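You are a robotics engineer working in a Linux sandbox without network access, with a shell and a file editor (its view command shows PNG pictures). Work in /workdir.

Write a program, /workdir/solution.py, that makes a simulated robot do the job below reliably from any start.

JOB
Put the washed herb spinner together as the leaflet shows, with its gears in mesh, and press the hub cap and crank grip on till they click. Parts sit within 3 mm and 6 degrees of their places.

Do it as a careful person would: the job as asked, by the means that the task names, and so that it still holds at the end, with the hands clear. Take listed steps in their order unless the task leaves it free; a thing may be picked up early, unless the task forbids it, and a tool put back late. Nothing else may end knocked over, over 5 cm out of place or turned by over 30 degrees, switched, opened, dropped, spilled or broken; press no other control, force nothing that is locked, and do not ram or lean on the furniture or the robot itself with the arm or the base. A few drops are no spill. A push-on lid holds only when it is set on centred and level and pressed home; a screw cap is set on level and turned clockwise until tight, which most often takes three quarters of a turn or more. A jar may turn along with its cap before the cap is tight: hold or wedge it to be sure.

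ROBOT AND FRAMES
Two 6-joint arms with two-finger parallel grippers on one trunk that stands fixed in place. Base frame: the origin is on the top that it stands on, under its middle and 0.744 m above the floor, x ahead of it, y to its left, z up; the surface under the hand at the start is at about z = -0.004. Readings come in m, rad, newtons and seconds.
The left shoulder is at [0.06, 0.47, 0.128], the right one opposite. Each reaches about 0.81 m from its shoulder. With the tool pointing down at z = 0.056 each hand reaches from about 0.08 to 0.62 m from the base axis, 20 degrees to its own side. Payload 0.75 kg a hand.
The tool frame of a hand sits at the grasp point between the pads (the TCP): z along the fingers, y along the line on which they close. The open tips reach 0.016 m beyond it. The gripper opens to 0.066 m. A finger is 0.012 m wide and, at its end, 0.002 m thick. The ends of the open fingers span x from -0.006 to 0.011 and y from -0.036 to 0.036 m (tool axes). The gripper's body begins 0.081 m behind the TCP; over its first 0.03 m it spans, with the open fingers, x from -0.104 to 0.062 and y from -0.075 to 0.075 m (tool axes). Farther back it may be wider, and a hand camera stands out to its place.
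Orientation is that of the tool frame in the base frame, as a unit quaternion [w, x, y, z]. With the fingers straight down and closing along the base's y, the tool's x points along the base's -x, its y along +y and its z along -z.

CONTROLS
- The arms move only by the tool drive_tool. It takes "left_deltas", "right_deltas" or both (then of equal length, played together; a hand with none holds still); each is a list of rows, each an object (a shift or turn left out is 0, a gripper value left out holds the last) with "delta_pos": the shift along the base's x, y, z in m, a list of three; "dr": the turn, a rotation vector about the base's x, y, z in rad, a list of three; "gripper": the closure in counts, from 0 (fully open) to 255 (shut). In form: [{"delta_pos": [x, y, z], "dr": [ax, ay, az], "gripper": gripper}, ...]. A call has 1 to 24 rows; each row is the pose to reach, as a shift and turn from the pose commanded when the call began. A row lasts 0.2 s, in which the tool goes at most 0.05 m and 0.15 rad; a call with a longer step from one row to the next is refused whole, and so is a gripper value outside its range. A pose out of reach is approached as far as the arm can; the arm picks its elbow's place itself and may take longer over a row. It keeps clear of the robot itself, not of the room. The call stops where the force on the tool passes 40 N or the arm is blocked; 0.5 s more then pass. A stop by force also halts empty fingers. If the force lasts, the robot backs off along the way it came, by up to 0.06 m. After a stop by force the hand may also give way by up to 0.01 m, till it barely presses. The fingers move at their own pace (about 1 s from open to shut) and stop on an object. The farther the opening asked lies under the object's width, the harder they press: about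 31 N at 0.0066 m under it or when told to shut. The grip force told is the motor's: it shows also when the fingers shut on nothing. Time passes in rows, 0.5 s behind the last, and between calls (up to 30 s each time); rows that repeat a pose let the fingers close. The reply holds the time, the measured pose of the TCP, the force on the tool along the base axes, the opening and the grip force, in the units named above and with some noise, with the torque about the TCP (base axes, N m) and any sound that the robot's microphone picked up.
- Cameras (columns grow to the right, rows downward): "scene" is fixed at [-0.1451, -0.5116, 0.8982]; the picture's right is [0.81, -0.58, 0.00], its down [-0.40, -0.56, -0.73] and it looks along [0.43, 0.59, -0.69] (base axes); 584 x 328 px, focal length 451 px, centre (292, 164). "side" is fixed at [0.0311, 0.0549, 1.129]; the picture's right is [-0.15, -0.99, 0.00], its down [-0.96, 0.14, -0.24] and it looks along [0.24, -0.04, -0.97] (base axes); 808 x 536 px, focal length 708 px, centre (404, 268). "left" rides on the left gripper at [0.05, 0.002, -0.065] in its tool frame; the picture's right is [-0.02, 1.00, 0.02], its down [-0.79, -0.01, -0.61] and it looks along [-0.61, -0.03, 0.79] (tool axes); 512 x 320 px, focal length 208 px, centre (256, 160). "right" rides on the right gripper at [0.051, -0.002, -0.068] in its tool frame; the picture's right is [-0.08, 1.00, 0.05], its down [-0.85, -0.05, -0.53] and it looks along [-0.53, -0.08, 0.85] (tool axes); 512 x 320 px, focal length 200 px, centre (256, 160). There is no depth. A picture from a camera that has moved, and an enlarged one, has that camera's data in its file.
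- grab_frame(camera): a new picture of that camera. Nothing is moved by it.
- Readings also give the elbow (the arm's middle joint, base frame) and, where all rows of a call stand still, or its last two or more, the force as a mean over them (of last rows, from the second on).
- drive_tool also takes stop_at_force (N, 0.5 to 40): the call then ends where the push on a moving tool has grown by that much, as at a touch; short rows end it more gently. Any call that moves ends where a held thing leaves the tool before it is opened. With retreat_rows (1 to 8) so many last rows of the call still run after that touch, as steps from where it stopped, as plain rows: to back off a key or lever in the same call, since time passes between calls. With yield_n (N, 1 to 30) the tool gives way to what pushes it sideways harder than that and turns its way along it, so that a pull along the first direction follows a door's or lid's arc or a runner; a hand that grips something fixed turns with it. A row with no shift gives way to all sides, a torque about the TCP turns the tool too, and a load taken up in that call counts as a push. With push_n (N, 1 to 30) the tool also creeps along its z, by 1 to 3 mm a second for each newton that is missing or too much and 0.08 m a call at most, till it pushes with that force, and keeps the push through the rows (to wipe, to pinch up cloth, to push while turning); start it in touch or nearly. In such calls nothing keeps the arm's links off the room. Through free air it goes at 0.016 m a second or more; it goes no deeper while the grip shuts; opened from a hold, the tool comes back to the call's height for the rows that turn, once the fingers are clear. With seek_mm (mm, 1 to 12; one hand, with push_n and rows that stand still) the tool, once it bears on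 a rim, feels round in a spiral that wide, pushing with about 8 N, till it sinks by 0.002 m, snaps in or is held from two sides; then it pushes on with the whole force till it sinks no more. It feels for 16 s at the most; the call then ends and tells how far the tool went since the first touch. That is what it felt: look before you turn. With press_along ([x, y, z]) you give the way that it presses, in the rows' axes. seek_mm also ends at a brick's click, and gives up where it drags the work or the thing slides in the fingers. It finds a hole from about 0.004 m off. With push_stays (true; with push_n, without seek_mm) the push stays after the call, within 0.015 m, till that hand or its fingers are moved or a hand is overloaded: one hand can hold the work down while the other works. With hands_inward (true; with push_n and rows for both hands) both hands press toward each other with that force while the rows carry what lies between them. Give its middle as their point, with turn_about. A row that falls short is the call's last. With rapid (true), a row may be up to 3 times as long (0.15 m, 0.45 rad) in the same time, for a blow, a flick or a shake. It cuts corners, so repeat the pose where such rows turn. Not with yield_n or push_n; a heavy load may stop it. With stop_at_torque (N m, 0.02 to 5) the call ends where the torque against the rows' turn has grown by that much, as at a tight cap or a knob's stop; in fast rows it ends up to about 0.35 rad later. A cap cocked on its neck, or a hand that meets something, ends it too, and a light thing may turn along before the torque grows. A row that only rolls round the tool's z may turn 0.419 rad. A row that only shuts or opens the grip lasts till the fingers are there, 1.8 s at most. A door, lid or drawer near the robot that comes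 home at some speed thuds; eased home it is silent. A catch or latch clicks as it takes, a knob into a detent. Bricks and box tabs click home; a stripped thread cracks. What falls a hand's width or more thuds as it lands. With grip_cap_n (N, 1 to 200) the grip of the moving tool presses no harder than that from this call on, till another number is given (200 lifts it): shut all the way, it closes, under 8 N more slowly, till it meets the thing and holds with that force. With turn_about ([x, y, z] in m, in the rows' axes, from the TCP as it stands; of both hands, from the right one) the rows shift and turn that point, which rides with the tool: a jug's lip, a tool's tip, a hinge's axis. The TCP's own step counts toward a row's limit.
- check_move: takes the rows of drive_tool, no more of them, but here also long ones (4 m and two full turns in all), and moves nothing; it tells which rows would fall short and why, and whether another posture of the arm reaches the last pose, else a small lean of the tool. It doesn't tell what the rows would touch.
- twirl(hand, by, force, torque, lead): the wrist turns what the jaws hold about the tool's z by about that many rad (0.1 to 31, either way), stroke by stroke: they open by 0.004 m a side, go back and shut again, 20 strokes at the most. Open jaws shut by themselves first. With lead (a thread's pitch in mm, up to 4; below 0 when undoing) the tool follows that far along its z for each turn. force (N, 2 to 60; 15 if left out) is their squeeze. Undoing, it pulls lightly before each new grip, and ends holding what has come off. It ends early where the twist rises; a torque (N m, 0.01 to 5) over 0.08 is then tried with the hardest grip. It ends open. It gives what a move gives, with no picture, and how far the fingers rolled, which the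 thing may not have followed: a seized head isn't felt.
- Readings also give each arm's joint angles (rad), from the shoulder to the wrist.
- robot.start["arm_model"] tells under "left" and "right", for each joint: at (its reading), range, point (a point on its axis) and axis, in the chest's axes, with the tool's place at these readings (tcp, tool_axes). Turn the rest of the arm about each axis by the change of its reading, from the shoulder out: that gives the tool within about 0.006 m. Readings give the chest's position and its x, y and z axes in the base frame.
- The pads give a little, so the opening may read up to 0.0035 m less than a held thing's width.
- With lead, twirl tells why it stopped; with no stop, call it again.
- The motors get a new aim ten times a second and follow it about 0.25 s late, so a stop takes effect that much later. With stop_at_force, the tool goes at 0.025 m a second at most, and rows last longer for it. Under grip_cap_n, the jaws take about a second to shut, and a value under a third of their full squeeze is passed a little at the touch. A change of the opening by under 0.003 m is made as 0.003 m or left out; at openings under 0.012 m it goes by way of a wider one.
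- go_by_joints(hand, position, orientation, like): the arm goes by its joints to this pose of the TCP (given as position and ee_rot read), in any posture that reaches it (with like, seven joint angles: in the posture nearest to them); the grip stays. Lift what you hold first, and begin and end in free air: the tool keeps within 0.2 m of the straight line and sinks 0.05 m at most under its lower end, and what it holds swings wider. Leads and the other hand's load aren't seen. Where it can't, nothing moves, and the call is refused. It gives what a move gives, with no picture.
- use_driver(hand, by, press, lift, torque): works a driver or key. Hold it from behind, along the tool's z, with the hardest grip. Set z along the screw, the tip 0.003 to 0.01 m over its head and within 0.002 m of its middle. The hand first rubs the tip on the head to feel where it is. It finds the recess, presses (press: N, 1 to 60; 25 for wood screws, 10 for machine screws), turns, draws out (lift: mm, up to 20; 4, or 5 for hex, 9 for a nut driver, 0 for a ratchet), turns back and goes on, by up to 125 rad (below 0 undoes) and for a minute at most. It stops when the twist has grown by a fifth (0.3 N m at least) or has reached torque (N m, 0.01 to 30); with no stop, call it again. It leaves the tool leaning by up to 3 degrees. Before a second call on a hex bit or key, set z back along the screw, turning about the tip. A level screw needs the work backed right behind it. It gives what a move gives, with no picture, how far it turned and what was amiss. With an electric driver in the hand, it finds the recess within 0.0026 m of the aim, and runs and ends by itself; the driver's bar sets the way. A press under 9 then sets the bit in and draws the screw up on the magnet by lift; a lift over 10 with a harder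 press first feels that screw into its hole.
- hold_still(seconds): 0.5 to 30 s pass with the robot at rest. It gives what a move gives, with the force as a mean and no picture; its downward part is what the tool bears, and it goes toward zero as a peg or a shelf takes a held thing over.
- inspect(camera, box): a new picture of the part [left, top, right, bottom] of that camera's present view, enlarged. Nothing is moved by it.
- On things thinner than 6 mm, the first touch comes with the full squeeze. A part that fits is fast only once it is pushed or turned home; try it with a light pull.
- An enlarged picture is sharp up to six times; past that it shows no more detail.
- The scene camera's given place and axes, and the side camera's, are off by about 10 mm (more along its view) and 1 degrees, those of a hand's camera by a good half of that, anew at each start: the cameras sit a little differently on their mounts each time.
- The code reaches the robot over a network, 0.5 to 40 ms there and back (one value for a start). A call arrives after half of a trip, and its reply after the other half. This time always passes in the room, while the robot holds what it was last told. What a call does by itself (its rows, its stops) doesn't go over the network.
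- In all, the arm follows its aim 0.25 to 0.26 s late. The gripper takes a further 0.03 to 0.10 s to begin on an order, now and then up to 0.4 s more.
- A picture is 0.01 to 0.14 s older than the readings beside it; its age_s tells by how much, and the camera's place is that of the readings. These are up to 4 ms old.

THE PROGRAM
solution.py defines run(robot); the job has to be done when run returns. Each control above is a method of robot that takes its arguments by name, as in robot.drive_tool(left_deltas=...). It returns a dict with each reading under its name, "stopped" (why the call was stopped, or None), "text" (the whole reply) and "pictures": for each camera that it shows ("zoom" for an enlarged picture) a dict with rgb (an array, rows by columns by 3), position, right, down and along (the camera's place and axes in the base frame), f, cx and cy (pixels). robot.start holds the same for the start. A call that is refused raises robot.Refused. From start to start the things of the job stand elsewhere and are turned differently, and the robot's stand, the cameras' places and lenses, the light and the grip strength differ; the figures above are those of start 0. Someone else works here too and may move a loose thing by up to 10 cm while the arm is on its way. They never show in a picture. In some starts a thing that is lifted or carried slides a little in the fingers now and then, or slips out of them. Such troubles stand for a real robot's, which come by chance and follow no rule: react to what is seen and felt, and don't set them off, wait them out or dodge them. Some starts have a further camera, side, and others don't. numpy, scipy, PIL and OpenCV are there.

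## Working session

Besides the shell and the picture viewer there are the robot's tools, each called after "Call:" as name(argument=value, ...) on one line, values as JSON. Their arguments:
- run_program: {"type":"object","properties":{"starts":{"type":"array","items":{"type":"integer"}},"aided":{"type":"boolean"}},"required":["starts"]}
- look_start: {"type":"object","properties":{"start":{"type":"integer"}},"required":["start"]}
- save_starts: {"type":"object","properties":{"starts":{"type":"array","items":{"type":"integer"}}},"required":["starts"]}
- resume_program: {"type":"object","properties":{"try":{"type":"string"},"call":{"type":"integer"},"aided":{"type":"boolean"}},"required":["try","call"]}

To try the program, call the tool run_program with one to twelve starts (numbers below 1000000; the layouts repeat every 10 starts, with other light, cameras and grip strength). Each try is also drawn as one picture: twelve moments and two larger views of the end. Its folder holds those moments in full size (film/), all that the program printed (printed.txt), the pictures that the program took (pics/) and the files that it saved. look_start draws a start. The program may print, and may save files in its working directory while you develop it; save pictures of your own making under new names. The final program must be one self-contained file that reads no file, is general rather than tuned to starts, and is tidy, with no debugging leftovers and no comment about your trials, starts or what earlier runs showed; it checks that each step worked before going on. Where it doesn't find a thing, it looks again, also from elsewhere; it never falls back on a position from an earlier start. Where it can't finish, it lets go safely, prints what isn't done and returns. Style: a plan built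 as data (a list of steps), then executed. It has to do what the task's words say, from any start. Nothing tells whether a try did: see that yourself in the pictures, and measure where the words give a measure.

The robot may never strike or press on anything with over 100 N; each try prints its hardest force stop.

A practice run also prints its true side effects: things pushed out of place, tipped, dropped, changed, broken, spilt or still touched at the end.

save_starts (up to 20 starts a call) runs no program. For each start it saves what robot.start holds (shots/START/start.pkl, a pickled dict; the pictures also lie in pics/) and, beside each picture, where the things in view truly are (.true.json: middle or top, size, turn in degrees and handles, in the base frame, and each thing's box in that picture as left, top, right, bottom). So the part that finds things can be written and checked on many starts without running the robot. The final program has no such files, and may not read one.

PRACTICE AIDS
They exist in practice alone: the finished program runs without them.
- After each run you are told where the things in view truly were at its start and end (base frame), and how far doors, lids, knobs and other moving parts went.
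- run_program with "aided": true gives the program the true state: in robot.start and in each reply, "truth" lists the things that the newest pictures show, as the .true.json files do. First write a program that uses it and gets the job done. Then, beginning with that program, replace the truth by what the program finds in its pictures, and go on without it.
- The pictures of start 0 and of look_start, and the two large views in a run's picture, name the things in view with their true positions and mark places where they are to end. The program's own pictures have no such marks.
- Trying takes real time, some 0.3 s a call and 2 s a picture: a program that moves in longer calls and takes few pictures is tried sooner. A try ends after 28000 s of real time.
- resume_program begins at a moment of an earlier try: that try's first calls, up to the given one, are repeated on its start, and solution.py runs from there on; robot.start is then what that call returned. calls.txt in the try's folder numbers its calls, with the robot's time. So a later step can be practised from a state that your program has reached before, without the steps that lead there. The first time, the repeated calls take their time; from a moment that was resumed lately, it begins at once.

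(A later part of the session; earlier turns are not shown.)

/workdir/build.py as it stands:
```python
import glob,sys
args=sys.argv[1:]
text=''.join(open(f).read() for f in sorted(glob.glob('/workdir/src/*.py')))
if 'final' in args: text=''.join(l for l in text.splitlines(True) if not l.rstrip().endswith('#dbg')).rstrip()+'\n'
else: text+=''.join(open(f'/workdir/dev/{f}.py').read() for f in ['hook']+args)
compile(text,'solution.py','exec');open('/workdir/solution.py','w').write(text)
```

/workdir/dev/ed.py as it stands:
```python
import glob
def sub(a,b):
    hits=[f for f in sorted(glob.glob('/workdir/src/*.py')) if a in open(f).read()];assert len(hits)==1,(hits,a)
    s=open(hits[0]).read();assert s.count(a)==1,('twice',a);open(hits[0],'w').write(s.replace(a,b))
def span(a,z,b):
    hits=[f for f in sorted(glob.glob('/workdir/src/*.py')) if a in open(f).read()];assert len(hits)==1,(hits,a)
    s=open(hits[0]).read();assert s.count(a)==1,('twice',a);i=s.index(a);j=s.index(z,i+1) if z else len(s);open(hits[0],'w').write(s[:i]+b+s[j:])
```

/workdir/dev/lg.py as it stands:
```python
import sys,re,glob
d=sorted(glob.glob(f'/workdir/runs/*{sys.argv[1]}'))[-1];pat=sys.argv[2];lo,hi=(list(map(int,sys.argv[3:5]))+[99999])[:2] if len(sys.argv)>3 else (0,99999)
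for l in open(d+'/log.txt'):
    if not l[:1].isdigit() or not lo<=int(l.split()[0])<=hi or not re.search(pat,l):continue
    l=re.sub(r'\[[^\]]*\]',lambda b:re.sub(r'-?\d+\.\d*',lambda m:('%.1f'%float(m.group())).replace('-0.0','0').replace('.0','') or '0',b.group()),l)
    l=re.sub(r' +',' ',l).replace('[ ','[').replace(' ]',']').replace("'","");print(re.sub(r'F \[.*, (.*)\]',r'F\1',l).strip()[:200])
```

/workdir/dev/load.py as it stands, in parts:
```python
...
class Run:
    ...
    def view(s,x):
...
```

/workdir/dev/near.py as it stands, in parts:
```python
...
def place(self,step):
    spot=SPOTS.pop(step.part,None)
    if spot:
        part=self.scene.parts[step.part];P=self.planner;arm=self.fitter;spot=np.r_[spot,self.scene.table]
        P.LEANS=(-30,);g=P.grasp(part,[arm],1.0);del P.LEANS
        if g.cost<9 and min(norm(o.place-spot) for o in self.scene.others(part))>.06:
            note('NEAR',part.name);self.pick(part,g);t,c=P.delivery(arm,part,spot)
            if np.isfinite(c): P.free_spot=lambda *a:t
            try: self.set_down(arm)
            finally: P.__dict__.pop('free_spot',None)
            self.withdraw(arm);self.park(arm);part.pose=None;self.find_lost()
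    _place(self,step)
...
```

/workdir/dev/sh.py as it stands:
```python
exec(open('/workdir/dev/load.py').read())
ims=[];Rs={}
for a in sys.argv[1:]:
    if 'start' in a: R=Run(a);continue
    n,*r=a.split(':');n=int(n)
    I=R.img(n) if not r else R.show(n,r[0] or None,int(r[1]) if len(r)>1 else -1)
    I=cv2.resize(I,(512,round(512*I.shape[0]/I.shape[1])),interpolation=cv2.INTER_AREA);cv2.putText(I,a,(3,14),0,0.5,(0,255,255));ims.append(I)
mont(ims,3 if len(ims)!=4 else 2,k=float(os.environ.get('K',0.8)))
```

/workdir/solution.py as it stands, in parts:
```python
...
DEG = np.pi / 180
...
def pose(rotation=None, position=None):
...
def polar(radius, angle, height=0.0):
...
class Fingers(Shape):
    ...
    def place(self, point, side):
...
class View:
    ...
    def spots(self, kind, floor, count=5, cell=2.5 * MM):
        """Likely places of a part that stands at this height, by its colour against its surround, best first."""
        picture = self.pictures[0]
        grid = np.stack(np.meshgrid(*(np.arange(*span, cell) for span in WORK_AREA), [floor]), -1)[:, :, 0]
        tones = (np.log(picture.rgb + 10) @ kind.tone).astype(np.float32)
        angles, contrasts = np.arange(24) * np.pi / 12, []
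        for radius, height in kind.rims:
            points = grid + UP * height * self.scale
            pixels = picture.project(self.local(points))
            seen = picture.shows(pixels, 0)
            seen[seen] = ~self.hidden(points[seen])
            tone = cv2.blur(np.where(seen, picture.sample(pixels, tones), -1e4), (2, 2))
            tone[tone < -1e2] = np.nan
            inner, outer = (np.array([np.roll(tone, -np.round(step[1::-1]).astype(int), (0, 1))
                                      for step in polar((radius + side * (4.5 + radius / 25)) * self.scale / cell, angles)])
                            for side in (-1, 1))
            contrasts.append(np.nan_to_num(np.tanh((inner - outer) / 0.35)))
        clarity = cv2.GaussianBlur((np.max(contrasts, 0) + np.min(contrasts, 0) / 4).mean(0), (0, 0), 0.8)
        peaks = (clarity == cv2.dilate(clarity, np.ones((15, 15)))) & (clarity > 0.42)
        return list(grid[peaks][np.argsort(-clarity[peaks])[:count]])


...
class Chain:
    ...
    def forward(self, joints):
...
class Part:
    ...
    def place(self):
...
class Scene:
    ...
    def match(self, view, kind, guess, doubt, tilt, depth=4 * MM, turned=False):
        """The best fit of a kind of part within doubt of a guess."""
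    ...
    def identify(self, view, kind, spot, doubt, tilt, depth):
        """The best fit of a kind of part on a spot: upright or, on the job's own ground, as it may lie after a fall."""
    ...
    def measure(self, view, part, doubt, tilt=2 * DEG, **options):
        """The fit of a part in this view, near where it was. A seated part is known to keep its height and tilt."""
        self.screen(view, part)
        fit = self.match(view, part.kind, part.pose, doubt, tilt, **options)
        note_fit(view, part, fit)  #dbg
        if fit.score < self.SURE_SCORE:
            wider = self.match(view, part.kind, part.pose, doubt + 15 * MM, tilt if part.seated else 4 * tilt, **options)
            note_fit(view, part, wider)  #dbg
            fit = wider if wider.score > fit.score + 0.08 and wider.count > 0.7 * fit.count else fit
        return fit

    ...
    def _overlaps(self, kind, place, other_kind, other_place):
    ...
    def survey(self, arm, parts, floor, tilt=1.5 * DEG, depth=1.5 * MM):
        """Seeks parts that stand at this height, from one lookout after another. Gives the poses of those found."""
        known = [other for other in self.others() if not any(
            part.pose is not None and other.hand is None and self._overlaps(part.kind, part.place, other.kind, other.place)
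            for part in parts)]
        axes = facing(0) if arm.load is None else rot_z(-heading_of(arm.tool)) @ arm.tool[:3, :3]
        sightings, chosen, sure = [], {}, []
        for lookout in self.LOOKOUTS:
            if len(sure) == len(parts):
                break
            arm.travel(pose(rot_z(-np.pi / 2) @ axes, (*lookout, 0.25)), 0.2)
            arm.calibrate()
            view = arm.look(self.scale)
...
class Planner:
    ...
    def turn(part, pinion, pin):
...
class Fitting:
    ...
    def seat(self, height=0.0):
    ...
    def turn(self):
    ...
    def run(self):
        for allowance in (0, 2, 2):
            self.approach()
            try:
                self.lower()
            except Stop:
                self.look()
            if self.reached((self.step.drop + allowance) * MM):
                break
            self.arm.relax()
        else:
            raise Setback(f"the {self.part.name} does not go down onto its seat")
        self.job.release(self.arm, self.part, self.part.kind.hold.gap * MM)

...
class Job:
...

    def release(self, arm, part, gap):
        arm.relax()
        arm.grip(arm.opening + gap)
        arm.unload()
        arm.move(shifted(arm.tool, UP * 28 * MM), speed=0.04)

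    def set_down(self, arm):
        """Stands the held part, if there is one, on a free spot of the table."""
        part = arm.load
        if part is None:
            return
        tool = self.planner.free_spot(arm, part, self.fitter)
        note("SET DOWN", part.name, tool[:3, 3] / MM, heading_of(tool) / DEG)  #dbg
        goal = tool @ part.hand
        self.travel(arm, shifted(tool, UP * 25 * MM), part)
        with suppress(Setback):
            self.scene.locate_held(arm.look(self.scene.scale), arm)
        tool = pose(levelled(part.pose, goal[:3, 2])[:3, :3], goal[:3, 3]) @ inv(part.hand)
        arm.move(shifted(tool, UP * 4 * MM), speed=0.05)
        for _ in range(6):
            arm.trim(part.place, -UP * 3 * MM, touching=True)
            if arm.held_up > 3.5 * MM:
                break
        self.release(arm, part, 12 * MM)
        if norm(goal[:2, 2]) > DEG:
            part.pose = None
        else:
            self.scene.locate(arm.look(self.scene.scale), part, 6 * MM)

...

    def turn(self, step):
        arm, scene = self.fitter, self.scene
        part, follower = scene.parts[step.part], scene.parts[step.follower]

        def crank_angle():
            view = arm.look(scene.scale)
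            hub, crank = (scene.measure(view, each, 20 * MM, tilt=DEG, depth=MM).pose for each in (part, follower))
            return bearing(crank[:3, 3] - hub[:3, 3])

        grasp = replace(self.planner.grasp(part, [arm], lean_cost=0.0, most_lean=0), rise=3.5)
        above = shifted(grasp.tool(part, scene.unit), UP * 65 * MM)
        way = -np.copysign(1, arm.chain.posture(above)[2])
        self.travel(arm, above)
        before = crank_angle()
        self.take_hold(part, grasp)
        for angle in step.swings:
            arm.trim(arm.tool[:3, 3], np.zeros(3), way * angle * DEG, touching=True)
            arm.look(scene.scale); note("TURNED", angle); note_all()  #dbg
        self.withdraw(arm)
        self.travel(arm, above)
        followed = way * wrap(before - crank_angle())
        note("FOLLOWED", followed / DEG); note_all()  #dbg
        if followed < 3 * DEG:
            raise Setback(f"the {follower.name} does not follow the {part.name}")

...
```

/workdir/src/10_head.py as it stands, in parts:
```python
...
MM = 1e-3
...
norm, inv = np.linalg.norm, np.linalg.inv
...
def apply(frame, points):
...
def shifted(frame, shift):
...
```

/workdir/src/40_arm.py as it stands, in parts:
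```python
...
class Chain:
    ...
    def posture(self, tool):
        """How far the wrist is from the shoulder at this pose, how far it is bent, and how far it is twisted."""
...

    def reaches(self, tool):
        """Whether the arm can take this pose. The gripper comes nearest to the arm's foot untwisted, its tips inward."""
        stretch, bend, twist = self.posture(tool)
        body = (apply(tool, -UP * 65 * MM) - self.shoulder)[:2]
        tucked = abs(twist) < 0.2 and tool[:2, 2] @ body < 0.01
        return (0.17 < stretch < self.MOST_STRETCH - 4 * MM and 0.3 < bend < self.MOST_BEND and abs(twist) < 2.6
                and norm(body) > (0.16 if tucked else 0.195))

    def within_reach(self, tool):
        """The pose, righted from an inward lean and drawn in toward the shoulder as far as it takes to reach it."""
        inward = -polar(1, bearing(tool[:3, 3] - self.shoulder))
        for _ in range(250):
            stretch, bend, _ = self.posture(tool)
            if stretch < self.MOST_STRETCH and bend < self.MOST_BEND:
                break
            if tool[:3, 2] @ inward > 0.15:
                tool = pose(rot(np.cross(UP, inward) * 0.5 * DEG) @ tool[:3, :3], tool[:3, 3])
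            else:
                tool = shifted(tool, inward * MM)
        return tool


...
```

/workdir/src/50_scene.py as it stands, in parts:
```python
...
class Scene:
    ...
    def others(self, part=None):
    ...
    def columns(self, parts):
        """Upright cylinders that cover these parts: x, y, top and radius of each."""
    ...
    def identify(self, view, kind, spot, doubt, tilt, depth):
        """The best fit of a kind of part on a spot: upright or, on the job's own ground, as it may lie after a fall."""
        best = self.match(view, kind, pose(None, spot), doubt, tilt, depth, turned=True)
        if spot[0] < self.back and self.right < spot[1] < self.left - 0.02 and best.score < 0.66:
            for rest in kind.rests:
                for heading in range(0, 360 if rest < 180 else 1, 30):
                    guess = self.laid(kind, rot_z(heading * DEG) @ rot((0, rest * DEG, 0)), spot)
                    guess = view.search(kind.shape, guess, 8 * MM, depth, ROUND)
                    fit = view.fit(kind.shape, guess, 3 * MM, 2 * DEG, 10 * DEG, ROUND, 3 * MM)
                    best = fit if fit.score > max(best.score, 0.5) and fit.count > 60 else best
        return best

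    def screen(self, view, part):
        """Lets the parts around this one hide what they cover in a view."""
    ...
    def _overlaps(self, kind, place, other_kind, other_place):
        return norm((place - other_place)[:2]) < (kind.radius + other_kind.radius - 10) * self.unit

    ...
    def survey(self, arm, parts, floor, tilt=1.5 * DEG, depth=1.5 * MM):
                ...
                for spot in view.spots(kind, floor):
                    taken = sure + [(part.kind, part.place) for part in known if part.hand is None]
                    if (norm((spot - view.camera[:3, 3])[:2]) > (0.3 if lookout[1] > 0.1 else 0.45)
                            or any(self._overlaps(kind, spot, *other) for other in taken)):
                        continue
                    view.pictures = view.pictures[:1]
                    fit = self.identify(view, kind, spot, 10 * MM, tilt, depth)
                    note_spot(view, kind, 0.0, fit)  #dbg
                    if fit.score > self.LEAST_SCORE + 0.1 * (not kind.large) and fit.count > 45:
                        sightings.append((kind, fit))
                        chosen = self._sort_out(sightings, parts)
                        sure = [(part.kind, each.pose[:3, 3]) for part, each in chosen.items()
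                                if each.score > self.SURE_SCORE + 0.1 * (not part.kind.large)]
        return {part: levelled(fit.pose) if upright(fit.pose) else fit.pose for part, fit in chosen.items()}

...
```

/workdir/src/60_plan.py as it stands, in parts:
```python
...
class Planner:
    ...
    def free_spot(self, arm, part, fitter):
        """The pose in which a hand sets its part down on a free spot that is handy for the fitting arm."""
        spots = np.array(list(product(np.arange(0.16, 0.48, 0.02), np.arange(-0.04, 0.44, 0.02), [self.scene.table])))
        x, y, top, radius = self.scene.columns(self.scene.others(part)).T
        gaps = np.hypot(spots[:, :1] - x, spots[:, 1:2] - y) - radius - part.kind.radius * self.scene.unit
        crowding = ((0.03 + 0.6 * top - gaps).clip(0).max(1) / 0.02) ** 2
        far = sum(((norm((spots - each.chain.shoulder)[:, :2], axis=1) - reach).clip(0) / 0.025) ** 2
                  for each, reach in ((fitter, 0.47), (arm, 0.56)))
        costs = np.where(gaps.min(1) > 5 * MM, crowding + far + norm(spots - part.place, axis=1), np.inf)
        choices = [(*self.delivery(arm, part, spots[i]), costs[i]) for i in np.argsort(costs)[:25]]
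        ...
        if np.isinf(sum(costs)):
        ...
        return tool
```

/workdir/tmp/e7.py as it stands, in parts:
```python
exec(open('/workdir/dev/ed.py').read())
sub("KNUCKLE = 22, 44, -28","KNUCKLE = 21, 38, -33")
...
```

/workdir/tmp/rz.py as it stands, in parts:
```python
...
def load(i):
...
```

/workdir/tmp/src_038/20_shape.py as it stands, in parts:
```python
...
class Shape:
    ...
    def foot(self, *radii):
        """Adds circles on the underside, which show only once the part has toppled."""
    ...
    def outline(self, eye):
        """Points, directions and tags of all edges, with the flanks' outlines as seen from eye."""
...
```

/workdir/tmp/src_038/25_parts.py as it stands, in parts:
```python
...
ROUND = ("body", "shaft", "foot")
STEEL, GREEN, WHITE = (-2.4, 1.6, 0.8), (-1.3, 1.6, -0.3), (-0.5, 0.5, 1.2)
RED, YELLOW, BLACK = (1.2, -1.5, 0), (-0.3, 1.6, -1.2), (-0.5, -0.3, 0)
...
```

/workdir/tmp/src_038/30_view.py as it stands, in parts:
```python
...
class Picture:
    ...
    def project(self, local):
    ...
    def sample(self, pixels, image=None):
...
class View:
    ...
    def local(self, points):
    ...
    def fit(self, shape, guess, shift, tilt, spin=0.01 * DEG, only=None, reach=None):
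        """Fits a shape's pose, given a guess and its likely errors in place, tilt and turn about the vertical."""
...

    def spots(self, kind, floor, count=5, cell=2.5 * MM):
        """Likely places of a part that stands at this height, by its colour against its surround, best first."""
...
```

```bash
cd /workdir && python build.py; for s in 104 107 109 110; do echo == $s; python dev/lg.py 040_start$s 'NEAR|PICK|SET DOWN|SETBACK|TEXT' 300 1300 | sed 's/left hand out of reach, approached as far as the arm can//; s/the arm would meet the robots//' | cut -c1-125 | head -34; done
```

```text
== 104
318 NEAR pinion
318 PICK pinion left -60.0 -30.0 1 5.17 [239.3 496.7 -4.5]
340 SET DOWN pinion [206 441.4 19.3] -30.0
389 PICK pinion left -15.0 -15.0 1 4.47 [198.1 447.2 -4.5]
411 SET DOWN pinion [226.8 418.2 21.7] -15.0
423 PICK pinion left -15.0 0.0 1 0.04 [220.6 419.6 -4.1]
488 PICK idler 1 right -90.0 15.0 1 1.63 [326.8 -179.1 -4.5]
510 SET DOWN idler 1 [199.8 18.8 21.5] 75.0
523 PICK idler 1 left -75.0 0.0 1 0.08 [201.2 17.9 -2.2]
603 NEAR idler 2
603 PICK idler 2 left -120.0 -30.0 1 4.76 [263.5 228.3 -3.9]
625 SET DOWN idler 2 [194.4 500.1 19.2] 0.0
650 PICK idler 2 left 0.0 -30.0 1 8.53 [185.8 498.3 -5.3]
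669 SET DOWN idler 2 [209.9 417.4 19.7] -15.0
682 SETBACK the idler 2 cant be got at
694 PICK idler 2 left -15.0 -15.0 1 4.29 [205.5 423.2 -4.8]
716 SET DOWN idler 2 [226.3 418.4 19.7] -15.0
728 PICK idler 2 left -15.0 0.0 1 0.03 [219.9 418.7 -4.5]
798 PICK idler 3 left -60.0 0.0 1 0.01 [226.6 152.5 -4.8]
883 PICK crank wheel left -15.0 30.0 1 2.02 [286.2 -47.1 -3.4]
962 NEAR hub cap
962 PICK hub cap left -120.0 -30.0 1 4.72 [256.9 36.7 -3.9]
984 SET DOWN hub cap [188.8 435 13] -30.0
998 TEXT None : row 2 (row 2:  body; short by 0.004 m and 0.017 rad)
1000 TEXT None : row 2 (row 2:  body; short by 0.019 m and 0.0 rad)
1000 SETBACK the left arm stopped (out of reach)
1007 TEXT None : row 1 (row 1:  body; short by 0.006 m and 0.0 rad)
1007 SETBACK the left arm stopped (out of reach)
1014 TEXT stopped in row 1 (left hand): the arm was blocked (hand on the robots body); the commanded pose is now the measured
1014 SETBACK the left arm stopped (stopped in row 1 (left hand): the arm was blocked (hand on the robots body); the commanded
1021 TEXT None : row 1 (row 1:  body; short by 0.005 m and 0.0 rad)
1021 SETBACK the left arm stopped (out of reach)
1028 TEXT None : row 1 (row 1:  body; short by 0.006 m and 0.0 rad)
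1028 SETBACK the left arm stopped (out of reach)
== 107
304 SET DOWN pinion [204.8 444.7 22] -15.0
313 TEXT stopped in row 2 (left hand): the force on the tool passed its limit at 47 N (the readings are from after the stop);
313 SETBACK the left arm stopped (stopped in row 2 (left hand): the force on the tool passed its limit at 47 N (the readings 
334 SET DOWN pinion [204.6 132.1 22.1] -60.0
354 PICK pinion left -60.0 0.0 1 0.03 [201.1 141.4 -5.8]
428 NEAR idler 1
428 PICK idler 1 left 150.0 -30.0 1 7.74 [339.8 -112.5 -4]
451 SET DOWN idler 1 [157.4 362.7 20.6] -45.0
469 SETBACK the idler 1 is not where it should be
509 PICK idler 1 left -43.2 -40.0 1 11.16 [132.2 385.6 15.1]
514 TEXT None : row 4 (row 4:  body; short by 0.007 m and 0.0 rad)
514 SETBACK the left arm stopped (out of reach)
526 PICK idler 1 left -42.71 -30.0 1 8.42 [138.5 378.5 10.4]
531 TEXT None : row 3 (row 3:  body; short by 0.005 m and 0.0 rad)
531 SETBACK the left arm stopped (out of reach)
543 PICK idler 1 left -42.77 -30.0 1 9.51 [139.1 378.6 11.2]
548 TEXT None : row 3 (row 3:  body; short by 0.005 m and 0.0 rad)
548 SETBACK the left arm stopped (out of reach)
560 PICK idler 1 left -42.71 -30.0 1 10.64 [138.8 379.1 11.8]
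565 TEXT None : row 3 (row 3:  body; short by 0.006 m and 0.0 rad)
565 SETBACK the left arm stopped (out of reach)
== 109
304 NEAR pinion
304 PICK pinion left -105.0 -30.0 1 4.67 [253.3 81.9 -3.1]
323 SET DOWN pinion [205.3 444.7 21.4] -15.0
355 PICK pinion left -15.0 -15.0 1 4.41 [196.4 450.5 -5.3]
374 SET DOWN pinion [226.2 418.3 22.7] -15.0
387 PICK pinion left -15.0 0.0 1 0.05 [220 420.9 -4]
484 PICK idler 1 right -90.0 15.0 1 1.08 [408 -144.8 -1.3]
503 SET DOWN idler 1 [199.5 18 22.6] 75.0
516 PICK idler 1 left -75.0 0.0 1 0.01 [197 21.3 -3.2]
580 NEAR idler 2
580 PICK idler 2 left -75.0 -30.0 1 4.57 [226.2 151.8 -3.1]
599 SET DOWN idler 2 [194.6 500 20.9] 0.0
625 PICK idler 2 left 0.0 -30.0 1 7.9 [185.6 498.7 -5.2]
644 SET DOWN idler 2 [209.8 417.5 20.6] -15.0
657 SETBACK the idler 2 cant be got at
669 PICK idler 2 left -15.0 -15.0 1 4.29 [196.2 421.8 -5.7]
691 SET DOWN idler 2 [185.8 396.8 20.8] -30.0
699 TEXT stopped in row 2 (left hand): the force on the tool passed its limit at 42 N (the readings are from after the stop);
699 SETBACK the left arm stopped (stopped in row 2 (left hand): the force on the tool passed its limit at 42 N (the readings 
711 SET DOWN idler 2 [326.4 398.4 20.9] -15.0
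731 PICK idler 2 left -15.0 0.0 1 0.03 [321.4 401.9 -4.7]
803 PICK idler 3 left 0.0 0.0 1 1.9 [305.6 505 -3.6]
871 PICK crank wheel left -105.0 15.0 1 2.01 [308.3 -21.7 -2.6]
925 NEAR hub cap
925 PICK hub cap left -60.0 -30.0 1 4.55 [162.9 227 -4.4]
944 SET DOWN hub cap [188.9 437.6 13.5] -15.0
971 PICK hub cap left -15.0 -30.0 1 4.53 [179.6 441 -4.9]
990 SET DOWN hub cap [188.2 395.4 14.6] -30.0
1003 SETBACK the hub cap cant be got at
1015 PICK hub cap left -30.0 -15.0 1 4.26 [179.1 401.4 -5.3]
1037 SET DOWN hub cap [185.7 396.7 14.2] -30.0
1050 SETBACK the hub cap cant be got at
1062 PICK hub cap left -30.0 -15.0 1 4.27 [181.7 399 -4.5]
1081 SET DOWN hub cap [185.7 396.7 16.1] -30.0
== 110
331 NEAR pinion
331 PICK pinion left -105.0 -30.0 1 5.29 [518.6 449 -1.5]
350 SET DOWN pinion [206 444.5 23.2] -15.0
372 PICK pinion left -148.46 -40.0 1 12.61 [188.5 226 20.7]
377 SETBACK the pinion is not where it should be
393 PICK pinion left 30.0 0.0 1 2.85 [185.8 224.4 -1.4]
398 SETBACK the pinion has been moved
410 PICK pinion left -30.0 0.0 1 0.27 [172.7 217.7 13.5]
607 SETBACK the pinion does not go down onto its seat
619 SET DOWN pinion [322.1 339.1 19.8] -30.0
637 PICK pinion left -30.0 0.0 1 0.02 [322.3 344.4 9.5]
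784 SETBACK the pinion does not go down onto its seat
795 SET DOWN pinion [297.6 321.8 25.9] -30.0
812 PICK pinion left -30.0 0.0 1 0.02 [304.1 322.5 10.5]
1030 SETBACK the pinion does not come in line with its seat
1040 SET DOWN pinion [234.4 285.2 25.6] -45.0
```

```bash
cd /workdir && python dev/lg.py 040_start110 'spot|see|grip|SETBACK' 360 432 | cut -c1-150 | head -24; python dev/lg.py 040_start110 'spot grip' 0 100 | cut -c1-150 | head -3; python dev/sh.py 040_start110 372 376 397 414
```

```text
364 see pinion 0.91 56 {hex: 0.9, teeth: 0.53} d [-0.5 -0.6 0.4 0.2 -0.8 0.2] z -3.86 tilt [0.7 -0.7] yaw 75.1
372 spot pinion 0.0 0.57 68 off 224 [188.5 226 20.7] [-42.6 -26.1] {foot: 0.52}
376 see pinion 0.24 44 {foot: 0.02} d [-7 -8 -14.3 1.4 -2.4 -5.5] z 6.4 tilt [-43.6 -21.3] yaw 26.2
377 see pinion 0.19 65 {foot: 0.1} d [-7 -3.1 -6.8 1.9 0.7 -3.7] z 13.87 tilt [-44.5 -22.4] yaw 31.3
377 SETBACK the pinion is not where it should be
389 spot lid 0.0 0.67 787 off 3 [381.5 181.5 69.8] [-0.2 0.1] {pins: 0.53}
392 spot pinion 0.0 0.56 58 off 226 [185.8 224.4 -1.4] [0.9 0.5] {hex: 0.06, teeth: 0.05}
393 spot pinion 0.0 0.16 69 off 260 [550.6 189.8 -2] [0.8 0.3] {hex: 0.06, teeth: 0.05}
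398 see pinion 0.9 74 {hex: 0.06, teeth: 0.05} d [-13.1 -6.7 14.9 0.9 0 -6.7] z 13.53 tilt [0 -0.8] yaw -30.6
398 SETBACK the pinion has been moved
410 spot lid 0.0 0.67 787 off 2 [381 181.2 69.6] [-0.1 0.1] {pins: 0.51}
414 see pinion 0.86 74 {hex: 0.05, teeth: 0.05} d [-0.5 1.1 1.2 -1.2 -0.3 -9] z 14.75 tilt [-0.4 0.4] yaw -39.7
417 see pinion 0.76 74 {hex: 0.08, teeth: 0.07} d [0 -0.7 -2.4 -0.3 0 0] z 12.36 tilt [-0.4 0.8] yaw -39.7
420 see pinion 0.77 74 {hex: 0.09, teeth: 0.07} d [-1 0.7 -1.4 0.2 0.3 0] z 10.93 tilt [-0.1 0.5] yaw -39.7
423 see pinion 0.77 74 {hex: 0.11, teeth: 0.08} d [0.2 -0.1 -0.7 0.1 0 0] z 10.2 tilt [-0.1 0.4] yaw -39.7
426 see pinion 0.8 74 {hex: 0.11, teeth: 0.06} d [0.3 0.2 -0.1 0.2 0.2 0] z 10.14 tilt [0.1 0.3] yaw -39.7
427 grip 18.9 18.96
429 see pinion 0.66 56 {hex: 0.12, teeth: 0.08} d [0 -1.1 0.1 -0.3 -0.1 0] z 10.26 tilt [-0.1 0.6] yaw -39.7
432 see pinion 0.7 57 {hex: 0.11, teeth: 0.07} d [-0.1 0.1 0.1 0.2 0.2 0] z 43.83 tilt [0.2 0] yaw -39.6
32 spot grip 0.0 0.79 157 off 3 [175.9 217.4 -3.5] [0 0]
48 spot grip 0.0 0.11 158 off 550 [608.8 553.9 -6.1] [-1.2 1]
49 spot grip 0.0 0.16 156 off 364 [252.8 573.6 1.6] [1.5 1.9]
```

View /workdir/tmp/a.png

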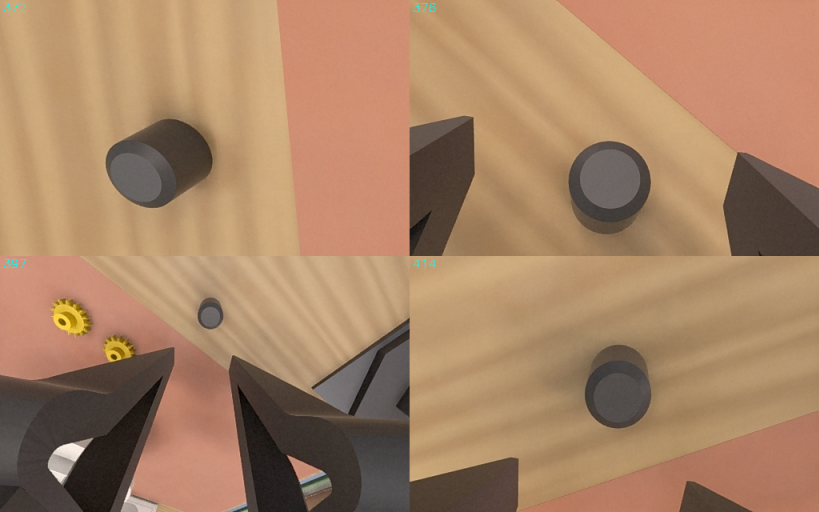

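```bash
cd /workdir; cat > tmp/col.py <<'EOF'
exec(open('dev/load.py').read())
out=[]
for d in sorted(glob.glob('runs/02[1-7]_*')+glob.glob('runs/03[2578]_*')):
    try:r=Run(os.path.basename(d))
    except Exception as e:continue
    S=[l.split() for l in open(d+'/log.txt') if ' spot ' in l];V=[x for x in r.views if x['tag']=='spot']
    for w,x in zip(S,V):
        k,T=x['items'][0]
        if float(w[4])<(.45 if NK[k].large else .55) or NK[k].large:continue
        v=r.view(x);p=v.outline(NK[k].shape,T,ROUND)[0]
        if len(p)<20:continue
        P=v.pictures[-1];px=P.project(v.local(0.75*p+0.25*p.mean(0)));c=np.median(P.sample(px[None])[0],0)
        out.append((k,d[5:],int(w[0]),float(w[4]),int(w[7]),c))
pickle.dump(out,open('tmp/col.pkl','wb'))
for k in('pinion','idler','cap','grip'):
    C=np.log(np.array([o[5] for o in out if o[0]==k])+10);F=np.c_[C[:,0]-C[:,1],C[:,1]-C[:,2],C[:,1]]
    print(k,len(C),*[np.percentile(F[:,i],(0,2,50,98,100)) for i in range(3)])
EOF
python tmp/col.py
```

```text
pinion 90 [0.57 0.57 0.89 1.29 1.31] [-0.31 -0.24  0.05  0.52  0.71] [3.79 3.85 4.27 4.94 5.01]
idler 265 [-0.    0.03  0.16  0.29  0.33] [0.41 0.49 0.85 1.65 1.98] [4.72 4.77 5.07 5.43 5.51]
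cap 88 [-0.12 -0.1  -0.01  0.09  0.15] [-0.08 -0.07  0.04  0.15  0.19] [5.06 5.11 5.38 5.57 5.58]
grip 89 [-0.17 -0.12 -0.02  0.1   0.11] [-0.15 -0.11  0.01  0.1   0.11] [3.59 3.7  4.11 4.43 4.63]
```

```bash
cd /workdir && cat > tmp/e.py <<'EOF'
exec(open('/workdir/dev/ed.py').read())
sub('''    def spots(self, kind, floor''','''    def colour(self, shape, frame):
        """Which of the small parts' colours shows within a shape's outline."""
        points, picture = self.outline(shape, frame, ROUND)[0], self.pictures[-1]
        pixels = picture.project(self.local(0.75 * points + 0.25 * points.mean(0)))
        red, green, blue = np.log(np.median(picture.sample(pixels[None])[0], 0) + 10)
        return RED if red - green > 0.43 else YELLOW if green - blue > 0.29 else WHITE if green > 4.85 else BLACK

    def spots(self, kind, floor''')
sub('''                    best = fit if fit.score > max(best.score, 0.5) and fit.count > 60 else best
''','''                    best = fit if fit.score > max(best.score, 0.5) and fit.count > 60 else best
        if best.count < 45 or not kind.large and view.colour(kind.shape, best.pose) != kind.tone:
            best.score *= 0.6
''')
sub(''' and fit.count > 45:''',''':''')
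sub('< (kind.radius + other_kind.radius - 10) * self.unit','< 0.87 * (kind.radius + other_kind.radius) * self.unit')
span('''    def reaches(self, tool):''','''    def within_reach''','''    def cramped(self, tool):
        """Whether the gripper comes too near the arm's own foot. It needs least room untwisted, its tips inward."""
        tcp, body = norm((apply(tool, [(0, 0, 0), (0, 0, -65 * MM)]) - self.shoulder)[:, :2], axis=1)
        needed = 0.16 + 0.027 * abs(self.posture(tool)[2]) + 2 * max(0, tcp - body)
        return min(tcp + 0.027, body) < min(needed, 0.195)

    def reaches(self, tool):
        stretch, bend, twist = self.posture(tool)
        return (0.17 < stretch < self.MOST_STRETCH - 4 * MM and 0.3 < bend < self.MOST_BEND and abs(twist) < 2.6
                and not self.cramped(tool))

''')
sub('''        """The pose, righted from an inward lean and drawn in toward the shoulder as far as it takes to reach it."""''',
'''        """The pose, moved out, righted from an inward lean or drawn in, as far as it takes to reach it."""''')
sub('''            if stretch < self.MOST_STRETCH and bend < self.MOST_BEND:
                break
            if tool[:3, 2] @ inward > 0.15:''','''            if self.cramped(tool):
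                tool = shifted(tool, -inward * MM)
            elif stretch < self.MOST_STRETCH and bend < self.MOST_BEND:
                break
            elif tool[:3, 2] @ inward > 0.15:''')
sub('''        x, y, top, radius = self.scene.columns(self.scene.others(part)).T
''','''        spots = spots[norm((spots - fitter.chain.shoulder)[:, :2], axis=1) > 0.28]
        x, y, top, radius = self.scene.columns(self.scene.others(part)).T
''')
EOF
python tmp/e.py; cat runs/02[1-7]_*/log.txt runs/03[2578]_*/log.txt | grep 'SET DOWN' | sed 's/.*SET DOWN //; s/\[ */[ /' | awk '{for(i=1;i<=NF;i++) if($i=="["){r=sqrt(($(i+1)-60)^2+($(i+2)-470)^2); if(r<330) print $1,$2,int(r)}}' | head -20
sed -i "s/SPOTS=.*/SPOTS={'pinion':(.196,.447),'idler 1':(.16,.37),'idler 2':(.195,.50),'hub cap':(.19,.44),'crank grip':(.19,.41)}/; s/try: self.set_down(arm)/try: self.travel(arm,shifted(t,UP*.025),part);arm.move(shifted(t,UP*.002),speed=.04);self.release(arm,part,.012)/" dev/near.py; python build.py near
```

```text
idler 2 304
lid [ 311
idler 2 254
lid [ 243
hub cap 259
idler 3 284
idler 3 285
hub cap 260
idler 3 329
drive plate 271
drive plate 293
drive plate 271
idler 2 305
hub cap 259
crank grip 321
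idler 2 305
hub cap 259
hub cap 260
idler 3 284
crank wheel 253
```

Call:
run_program(starts=[104,107,110], aided=true)

```text
start 104: the program ran to its end; ended at 1030 s after 1287 calls; force stops 0; side effects: none; picture: runs/041_start104/film.png
truly, at the start (base frame, m): spinner bowl middle [0.408, 0.157, 0.033], turned -84.0 degrees; spinner basket middle [0.246, 0.369, 0.023], turned -121.0 degrees; drive plate middle [0.455, 0.406, 0.02], turned -80.0 degrees; spinner lid middle [0.468, -0.068, 0.007], turned -103.0 degrees; pinion gear middle [0.237, 0.5, 0.003], turned -98.0 degrees; idler gear middle [0.262, 0.233, 0.003], turned -93.0 degrees; idler gear middle [0.225, 0.157, 0.003], turned -84.0 degrees; idler gear middle [0.327, -0.175, 0.003], turned -127.0 degrees; crank wheel middle [0.282, -0.045, 0.015], turned -83.0 degrees; hub cap middle [0.256, 0.041, 0.001], turned 112.0 degrees; crank grip middle [0.358, -0.103, 0.007], turned 102.0 degrees; sediment cartridge middle [0.485, -0.409, 0.04], turned -105.0 degrees; filter housing middle [0.343, -0.33, 0.051], turned 102.0 degrees; filter base middle [0.405, -0.563, 0.016], turned -113.0 degrees; resin cartridge middle [0.284, -0.381, 0.04], turned -107.0 degrees; seal ring middle [0.237, -0.504, 0.009], turned -108.0 degrees
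truly, at the end (base frame, m): spinner bowl middle [0.406, 0.158, 0.033], turned -84.0 degrees; spinner basket middle [0.405, 0.158, 0.032], turned -102.0 degrees; drive plate middle [0.404, 0.158, 0.081], turned -10.0 degrees; spinner lid middle [0.405, 0.158, 0.077], turned -83.0 degrees; pinion gear middle [0.404, 0.158, 0.084], turned -10.0 degrees; idler gear middle [0.381, 0.167, 0.084], turned -66.0 degrees; idler gear middle [0.408, 0.133, 0.084], turned -138.0 degrees; idler gear middle [0.425, 0.173, 0.084], turned 5.0 degrees; crank wheel middle [0.404, 0.157, 0.096], turned -145.0 degrees; hub cap middle [0.404, 0.158, 0.105], turned -84.0 degrees; crank grip middle [0.376, 0.138, 0.114], turned -63.0 degrees; resin cartridge middle [0.284, -0.381, 0.04], turned -107.0 degrees; purple lolly stick middle [0.278, 0.612, 0.042], turned -91.0 degrees; carbon cartridge middle [0.217, -0.375, 0.04], turned -78.0 degrees; filter housing middle [0.343, -0.33, 0.051], turned 102.0 degrees; orange lolly stick middle [0.353, 0.611, 0.042], turned -91.0 degrees

start 107: the program ran to its end; ended at 941 s after 1218 calls; force stops 0; side effects: none; picture: runs/041_start107/film.png
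truly, at the start (base frame, m): spinner bowl middle [0.382, 0.192, 0.036], turned -80.0 degrees; spinner basket middle [0.239, 0.383, 0.026], turned -87.0 degrees; drive plate middle [0.496, 0.407, 0.022], turned -88.0 degrees; spinner lid middle [0.472, 0.044, 0.008], turned -88.0 degrees; pinion gear middle [0.248, 0.141, 0.003], turned -71.0 degrees; idler gear middle [0.294, 0.513, 0.003], turned -101.0 degrees; idler gear middle [0.342, -0.112, 0.003], turned -91.0 degrees; idler gear middle [0.184, 0.207, 0.003], turned -105.0 degrees; crank wheel middle [0.312, 0.018, 0.016], turned -105.0 degrees; hub cap middle [0.182, -0.022, 0.001], turned 118.0 degrees; crank grip middle [0.204, 0.277, 0.008], turned 57.0 degrees; filter housing middle [0.277, -0.187, 0.055], turned 108.0 degrees; filter housing middle [0.479, -0.183, 0.055], turned 82.0 degrees; filter housing middle [0.416, -0.257, 0.055], turned 113.0 degrees; carbon cartridge middle [0.265, -0.314, 0.04], turned -87.0 degrees; sediment cartridge middle [0.448, -0.334, 0.04], turned -108.0 degrees
truly, at the end (base frame, m): spinner bowl middle [0.382, 0.192, 0.036], turned -79.0 degrees; spinner basket middle [0.381, 0.192, 0.035], turned -90.0 degrees; drive plate middle [0.381, 0.193, 0.089], turned 162.0 degrees; spinner lid middle [0.382, 0.193, 0.084], turned -68.0 degrees; pinion gear middle [0.381, 0.193, 0.091], turned -81.0 degrees; idler gear middle [0.392, 0.167, 0.091], turned -84.0 degrees; idler gear middle [0.399, 0.214, 0.091], turned 154.0 degrees; idler gear middle [0.354, 0.197, 0.091], turned 14.0 degrees; crank wheel middle [0.381, 0.192, 0.105], turned -108.0 degrees; hub cap middle [0.381, 0.193, 0.115], turned -8.0 degrees; crank grip middle [0.37, 0.157, 0.124], turned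 125.0 degrees; resin cartridge middle [0.334, -0.353, 0.04], turned -115.0 degrees; seal ring middle [0.23, -0.489, 0.009], turned -83.0 degrees; seal rest middle [0.23, -0.489, 0.0], turned -83.0 degrees; carbon cartridge middle [0.265, -0.314, 0.04], turned -87.0 degrees; purple lolly stick middle [0.278, 0.669, 0.042], turned -88.0 degrees

start 110: the program ran to its end; ended at 1024 s after 1366 calls; force stops 0; side effects: none; picture: runs/041_start110/film.png
truly, at the start (base frame, m): spinner bowl middle [0.38, 0.183, 0.036], turned -63.0 degrees; spinner basket middle [0.268, 0.36, 0.026], turned -121.0 degrees; drive plate middle [0.453, 0.37, 0.023], turned -97.0 degrees; spinner lid middle [0.459, -0.045, 0.009], turned -102.0 degrees; pinion gear middle [0.518, 0.448, 0.005], turned -72.0 degrees; idler gear middle [0.269, -0.138, 0.005], turned -94.0 degrees; idler gear middle [0.26, 0.169, 0.005], turned -111.0 degrees; idler gear middle [0.256, 0.121, 0.005], turned -63.0 degrees; crank wheel middle [0.322, -0.016, 0.017], turned -99.0 degrees; hub cap middle [0.225, 0.013, 0.003], turned 87.0 degrees; crank grip middle [0.173, 0.218, 0.009], turned 78.0 degrees; sediment cartridge middle [0.452, -0.395, 0.042], turned -106.0 degrees; resin cartridge middle [0.34, -0.371, 0.042], turned -116.0 degrees; filter base middle [0.369, -0.571, 0.019], turned -107.0 degrees; filter housing middle [0.486, -0.293, 0.056], turned 103.0 degrees; carbon cartridge middle [0.209, -0.366, 0.042], turned -140.0 degrees
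truly, at the end (base frame, m): spinner bowl middle [0.38, 0.183, 0.036], turned -63.0 degrees; spinner basket middle [0.379, 0.182, 0.035], turned -94.0 degrees; drive plate middle [0.379, 0.182, 0.086], turned -50.0 degrees; spinner lid middle [0.379, 0.183, 0.081], turned -88.0 degrees; pinion gear middle [0.379, 0.182, 0.088], turned 73.0 degrees; idler gear middle [0.356, 0.195, 0.088], turned 98.0 degrees; idler gear middle [0.38, 0.157, 0.088], turned 145.0 degrees; idler gear middle [0.401, 0.197, 0.088], turned -94.0 degrees; crank wheel middle [0.379, 0.182, 0.1], turned -131.0 degrees; hub cap middle [0.379, 0.182, 0.11], turned 109.0 degrees; crank grip middle [0.356, 0.156, 0.119], turned 87.0 degrees; resin cartridge middle [0.34, -0.371, 0.042], turned -116.0 degrees; purple lolly stick middle [0.29, 0.614, 0.044], turned -92.0 degrees; carbon cartridge middle [0.209, -0.366, 0.042], turned -140.0 degrees; seal ring middle [0.226, -0.458, 0.012], turned -92.0 degrees; orange lolly stick middle [0.365, 0.612, 0.044], turned -92.0 degrees
```

```bash
cd /workdir && python dev/sm.py 041 | cut -c1-300; grep -c NEAR runs/041_*/log.txt
sed -i 's/axis=1) > 0.28\]/axis=1) > 0.24]/' src/60_plan.py; python build.py final; wc solution.py; awk 'length>120 {print FILENAME":"FNR": "$0}' src/*.py | grep -v '#dbg$'; python -m pyflakes solution.py 2>&1 | head; cat > tmp/lint.py <<'EOF'
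import ast,re,collections
s=open('/workdir/solution.py').read();t=ast.parse(s)
words=collections.Counter(re.findall(r'[A-Za-z_]\w*',re.sub(r'""".*?"""|#[^\n]*','',s,flags=re.S)))
loads={n.attr for n in ast.walk(t) if isinstance(n,ast.Attribute) and isinstance(n.ctx,ast.Load)}|{n.id for n in ast.walk(t) if isinstance(n,ast.Name) and isinstance(n.ctx,ast.Load)}
for n in ast.walk(t):
    if isinstance(n,(ast.FunctionDef,ast.ClassDef)) and n.name not in loads and not n.name.startswith('__'):print('unused def',n.name)
    if isinstance(n,ast.Attribute) and isinstance(n.ctx,ast.Store) and n.attr not in loads:print('unused attr',n.attr)
    if isinstance(n,ast.Name) and isinstance(n.ctx,ast.Store) and n.id not in loads and n.id!='_':print('unused name',n.id)
    if isinstance(n,ast.FunctionDef):
        L={m.id for m in ast.walk(n) if isinstance(m,ast.Name) and isinstance(m.ctx,ast.Load)}
        for v in {m.id for m in ast.walk(n) if isinstance(m,ast.Name) and isinstance(m.ctx,ast.Store)}|{a.arg for a in n.args.args}:
            if v not in L and v not in('_','self'):print('unused local',n.name,v)
print([w for w in('note','snap','note_fit','note_all','truth','open','pickle','U') if words[w]])
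EOF
python tmp/lint.py; grep -n '^\s*#' solution.py | grep -v -- '------'; python - <<'EOF'
import re
s=open('/workdir/solution.py').read()
print(len(re.findall(r'\n{4,}',s)),len(re.findall(r'[^\n]\n\n?(?:class |def |@dataclass|# ----)',s)),[m[-40:] for m in re.findall(r'[^\n-]{20}\n\n(?:class |def |@dataclass|# ----)',s)])
EOF
```

```text
start104 DONE 1287 | 850 W:crank wheel
start107 DONE 1218 | 767 W:idler 3
start110 DONE 1366 | 649 W:idler 1
runs/041_start104/log.txt:4
runs/041_start107/log.txt:5
runs/041_start110/log.txt:5
 1797 10586 88061 solution.py
src/30_view.py:93:         """For each point: the direction across its edge, the offsets (m) and strengths of edges seen there, and the blur."""
src/30_view.py:220:                                       for step in polar((radius + side * (4.5 + radius / 25)) * self.scale / cell, angles)])
src/40_arm.py:268:         """Brings an elbow that is straight, or bent backward, round to its working side. The hand stays about in place."""
src/50_scene.py:134:             wider = self.match(view, part.kind, part.pose, doubt + 15 * MM, tilt if part.seated else 4 * tilt, **options)
src/50_scene.py:193:             part.pose is not None and other.hand is None and self._overlaps(part.kind, part.place, other.kind, other.place)
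src/50_scene.py:234:             seen = np.array([arm.chain.forward(reading + x[:6] * DEG) @ arm.mount @ pose(local[:3, :3], local[:3, 3] * x[6])
src/60_plan.py:81:         """The best grasp of a part that these arms have. With most_lean, the tips may only lean away from the camera."""
src/70_job.py:148:         # Far from the seat the arm's own errors are other ones, so a small shift that is seen from there is no real one.
src/70_job.py:254:             fit = max((scene.identify(view, part.kind, spot, 15 * MM, 8 * DEG, 8 * MM) for spot in [self.seat(), *spots]),
src/70_job.py:304:         pile = [part for part in scene.others() if part.seated or part.hand is None and part.place[2] > scene.table + 0.04]
python3.13: No module named pyflakes
unused local release part
['snap']
753:        # The motors ignore a tiny step, unless it comes together with a roll of the wrist.
1392:        # Far from the seat the arm's own errors are other ones, so a small shift that is seen from there is no real one.
0 16 [' shapes of the parts\n\nclass ', 'easuring in pictures\n\nclass ']
```

```bash
cd /workdir && cat > tmp/e.py <<'EOF'
exec(open('/workdir/dev/ed.py').read())
sub('"""For each point: the direction across its edge, the offsets (m) and strengths of edges seen there, and the blur."""','"""For each point: the way across its edge, the offsets (m) and strengths of edges seen there, and the blur."""')
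sub('''            inner, outer = (np.array([np.roll(tone, -np.round(step[1::-1]).astype(int), (0, 1))
                                      for step in polar((radius + side * (4.5 + radius / 25)) * self.scale / cell, angles)])
                            for side in (-1, 1))''','''            rings = [polar((radius + side * (4.5 + radius / 25)) * self.scale / cell, angles) for side in (-1, 1)]
            inner, outer = (np.array([np.roll(tone, -np.round(step[1::-1]).astype(int), (0, 1)) for step in ring])
                            for ring in rings)''')
sub('"""Brings an elbow that is straight, or bent backward, round to its working side. The hand stays about in place."""','"""Brings an elbow that is straight, or bent backward, round to its working side, the hand about in place."""')
sub('''            wider = self.match(view, part.kind, part.pose, doubt + 15 * MM, tilt if part.seated else 4 * tilt, **options)''','''            tilt = tilt if part.seated else 4 * tilt
            wider = self.match(view, part.kind, part.pose, doubt + 15 * MM, tilt, **options)''')
sub('''        known = [other for other in self.others() if not any(
            part.pose is not None and other.hand is None and self._overlaps(part.kind, part.place, other.kind, other.place)
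            for part in parts)]''','''        known = [other for other in self.others() if other.hand is not None or not any(
            part.pose is not None and self._overlaps(part.kind, part.place, other.kind, other.place) for part in parts)]''')
sub('''            seen = np.array([arm.chain.forward(reading + x[:6] * DEG) @ arm.mount @ pose(local[:3, :3], local[:3, 3] * x[6])
                             for reading, local in sights])''','''            seen = np.array([arm.chain.forward(reading + x[:6] * DEG) @ arm.mount
                             @ pose(local[:3, :3], local[:3, 3] * x[6]) for reading, local in sights])''')
sub('"""The best grasp of a part that these arms have. With most_lean, the tips may only lean away from the camera."""','"""The best grasp of a part that these arms have. With most_lean, the tips only lean away from the camera."""')
sub("# Far from the seat the arm's own errors are other ones, so a small shift that is seen from there is no real one.","# The arm's own errors differ far from the seat, so a small shift that is seen from there is no real one.")
sub('''            fit = max((scene.identify(view, part.kind, spot, 15 * MM, 8 * DEG, 8 * MM) for spot in [self.seat(), *spots]),
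                      key=lambda fit: fit.score)''','''            fits = [scene.identify(view, part.kind, spot, 15 * MM, 8 * DEG, 8 * MM) for spot in (self.seat(), *spots)]
            fit = max(fits, key=lambda each: each.score)''')
sub('''        pile = [part for part in scene.others() if part.seated or part.hand is None and part.place[2] > scene.table + 0.04]''','''        pile = [part for part in scene.others()
                if part.seated or part.hand is None and part.place[2] > scene.table + 0.04]''')
sub('def release(self, arm, part, gap):','def release(self, arm, gap):')
sub('self.job.release(self.arm, self.part, ','self.job.release(self.arm, ')
sub('self.release(arm, part, 12 * MM)','self.release(arm, 12 * MM)')
sub('''    def turn(self, step):
        arm, scene''','''    def turn(self, step):
        """Turns a part where it sits, and compares where its follower stands before and after."""
        arm, scene''')
EOF
python tmp/e.py; python build.py final; awk 'length>120' solution.py; python tmp/lint.py; grep -n 'snap' solution.py; cp solution.py tmp/final_v1.py; rm -rf tmp/src_final1; cp -r src tmp/src_final1
```

```text
['snap']
685:        self.clicks += re.search(r"heard.*(snap|click)", reply.get("text") or "") is not None
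```

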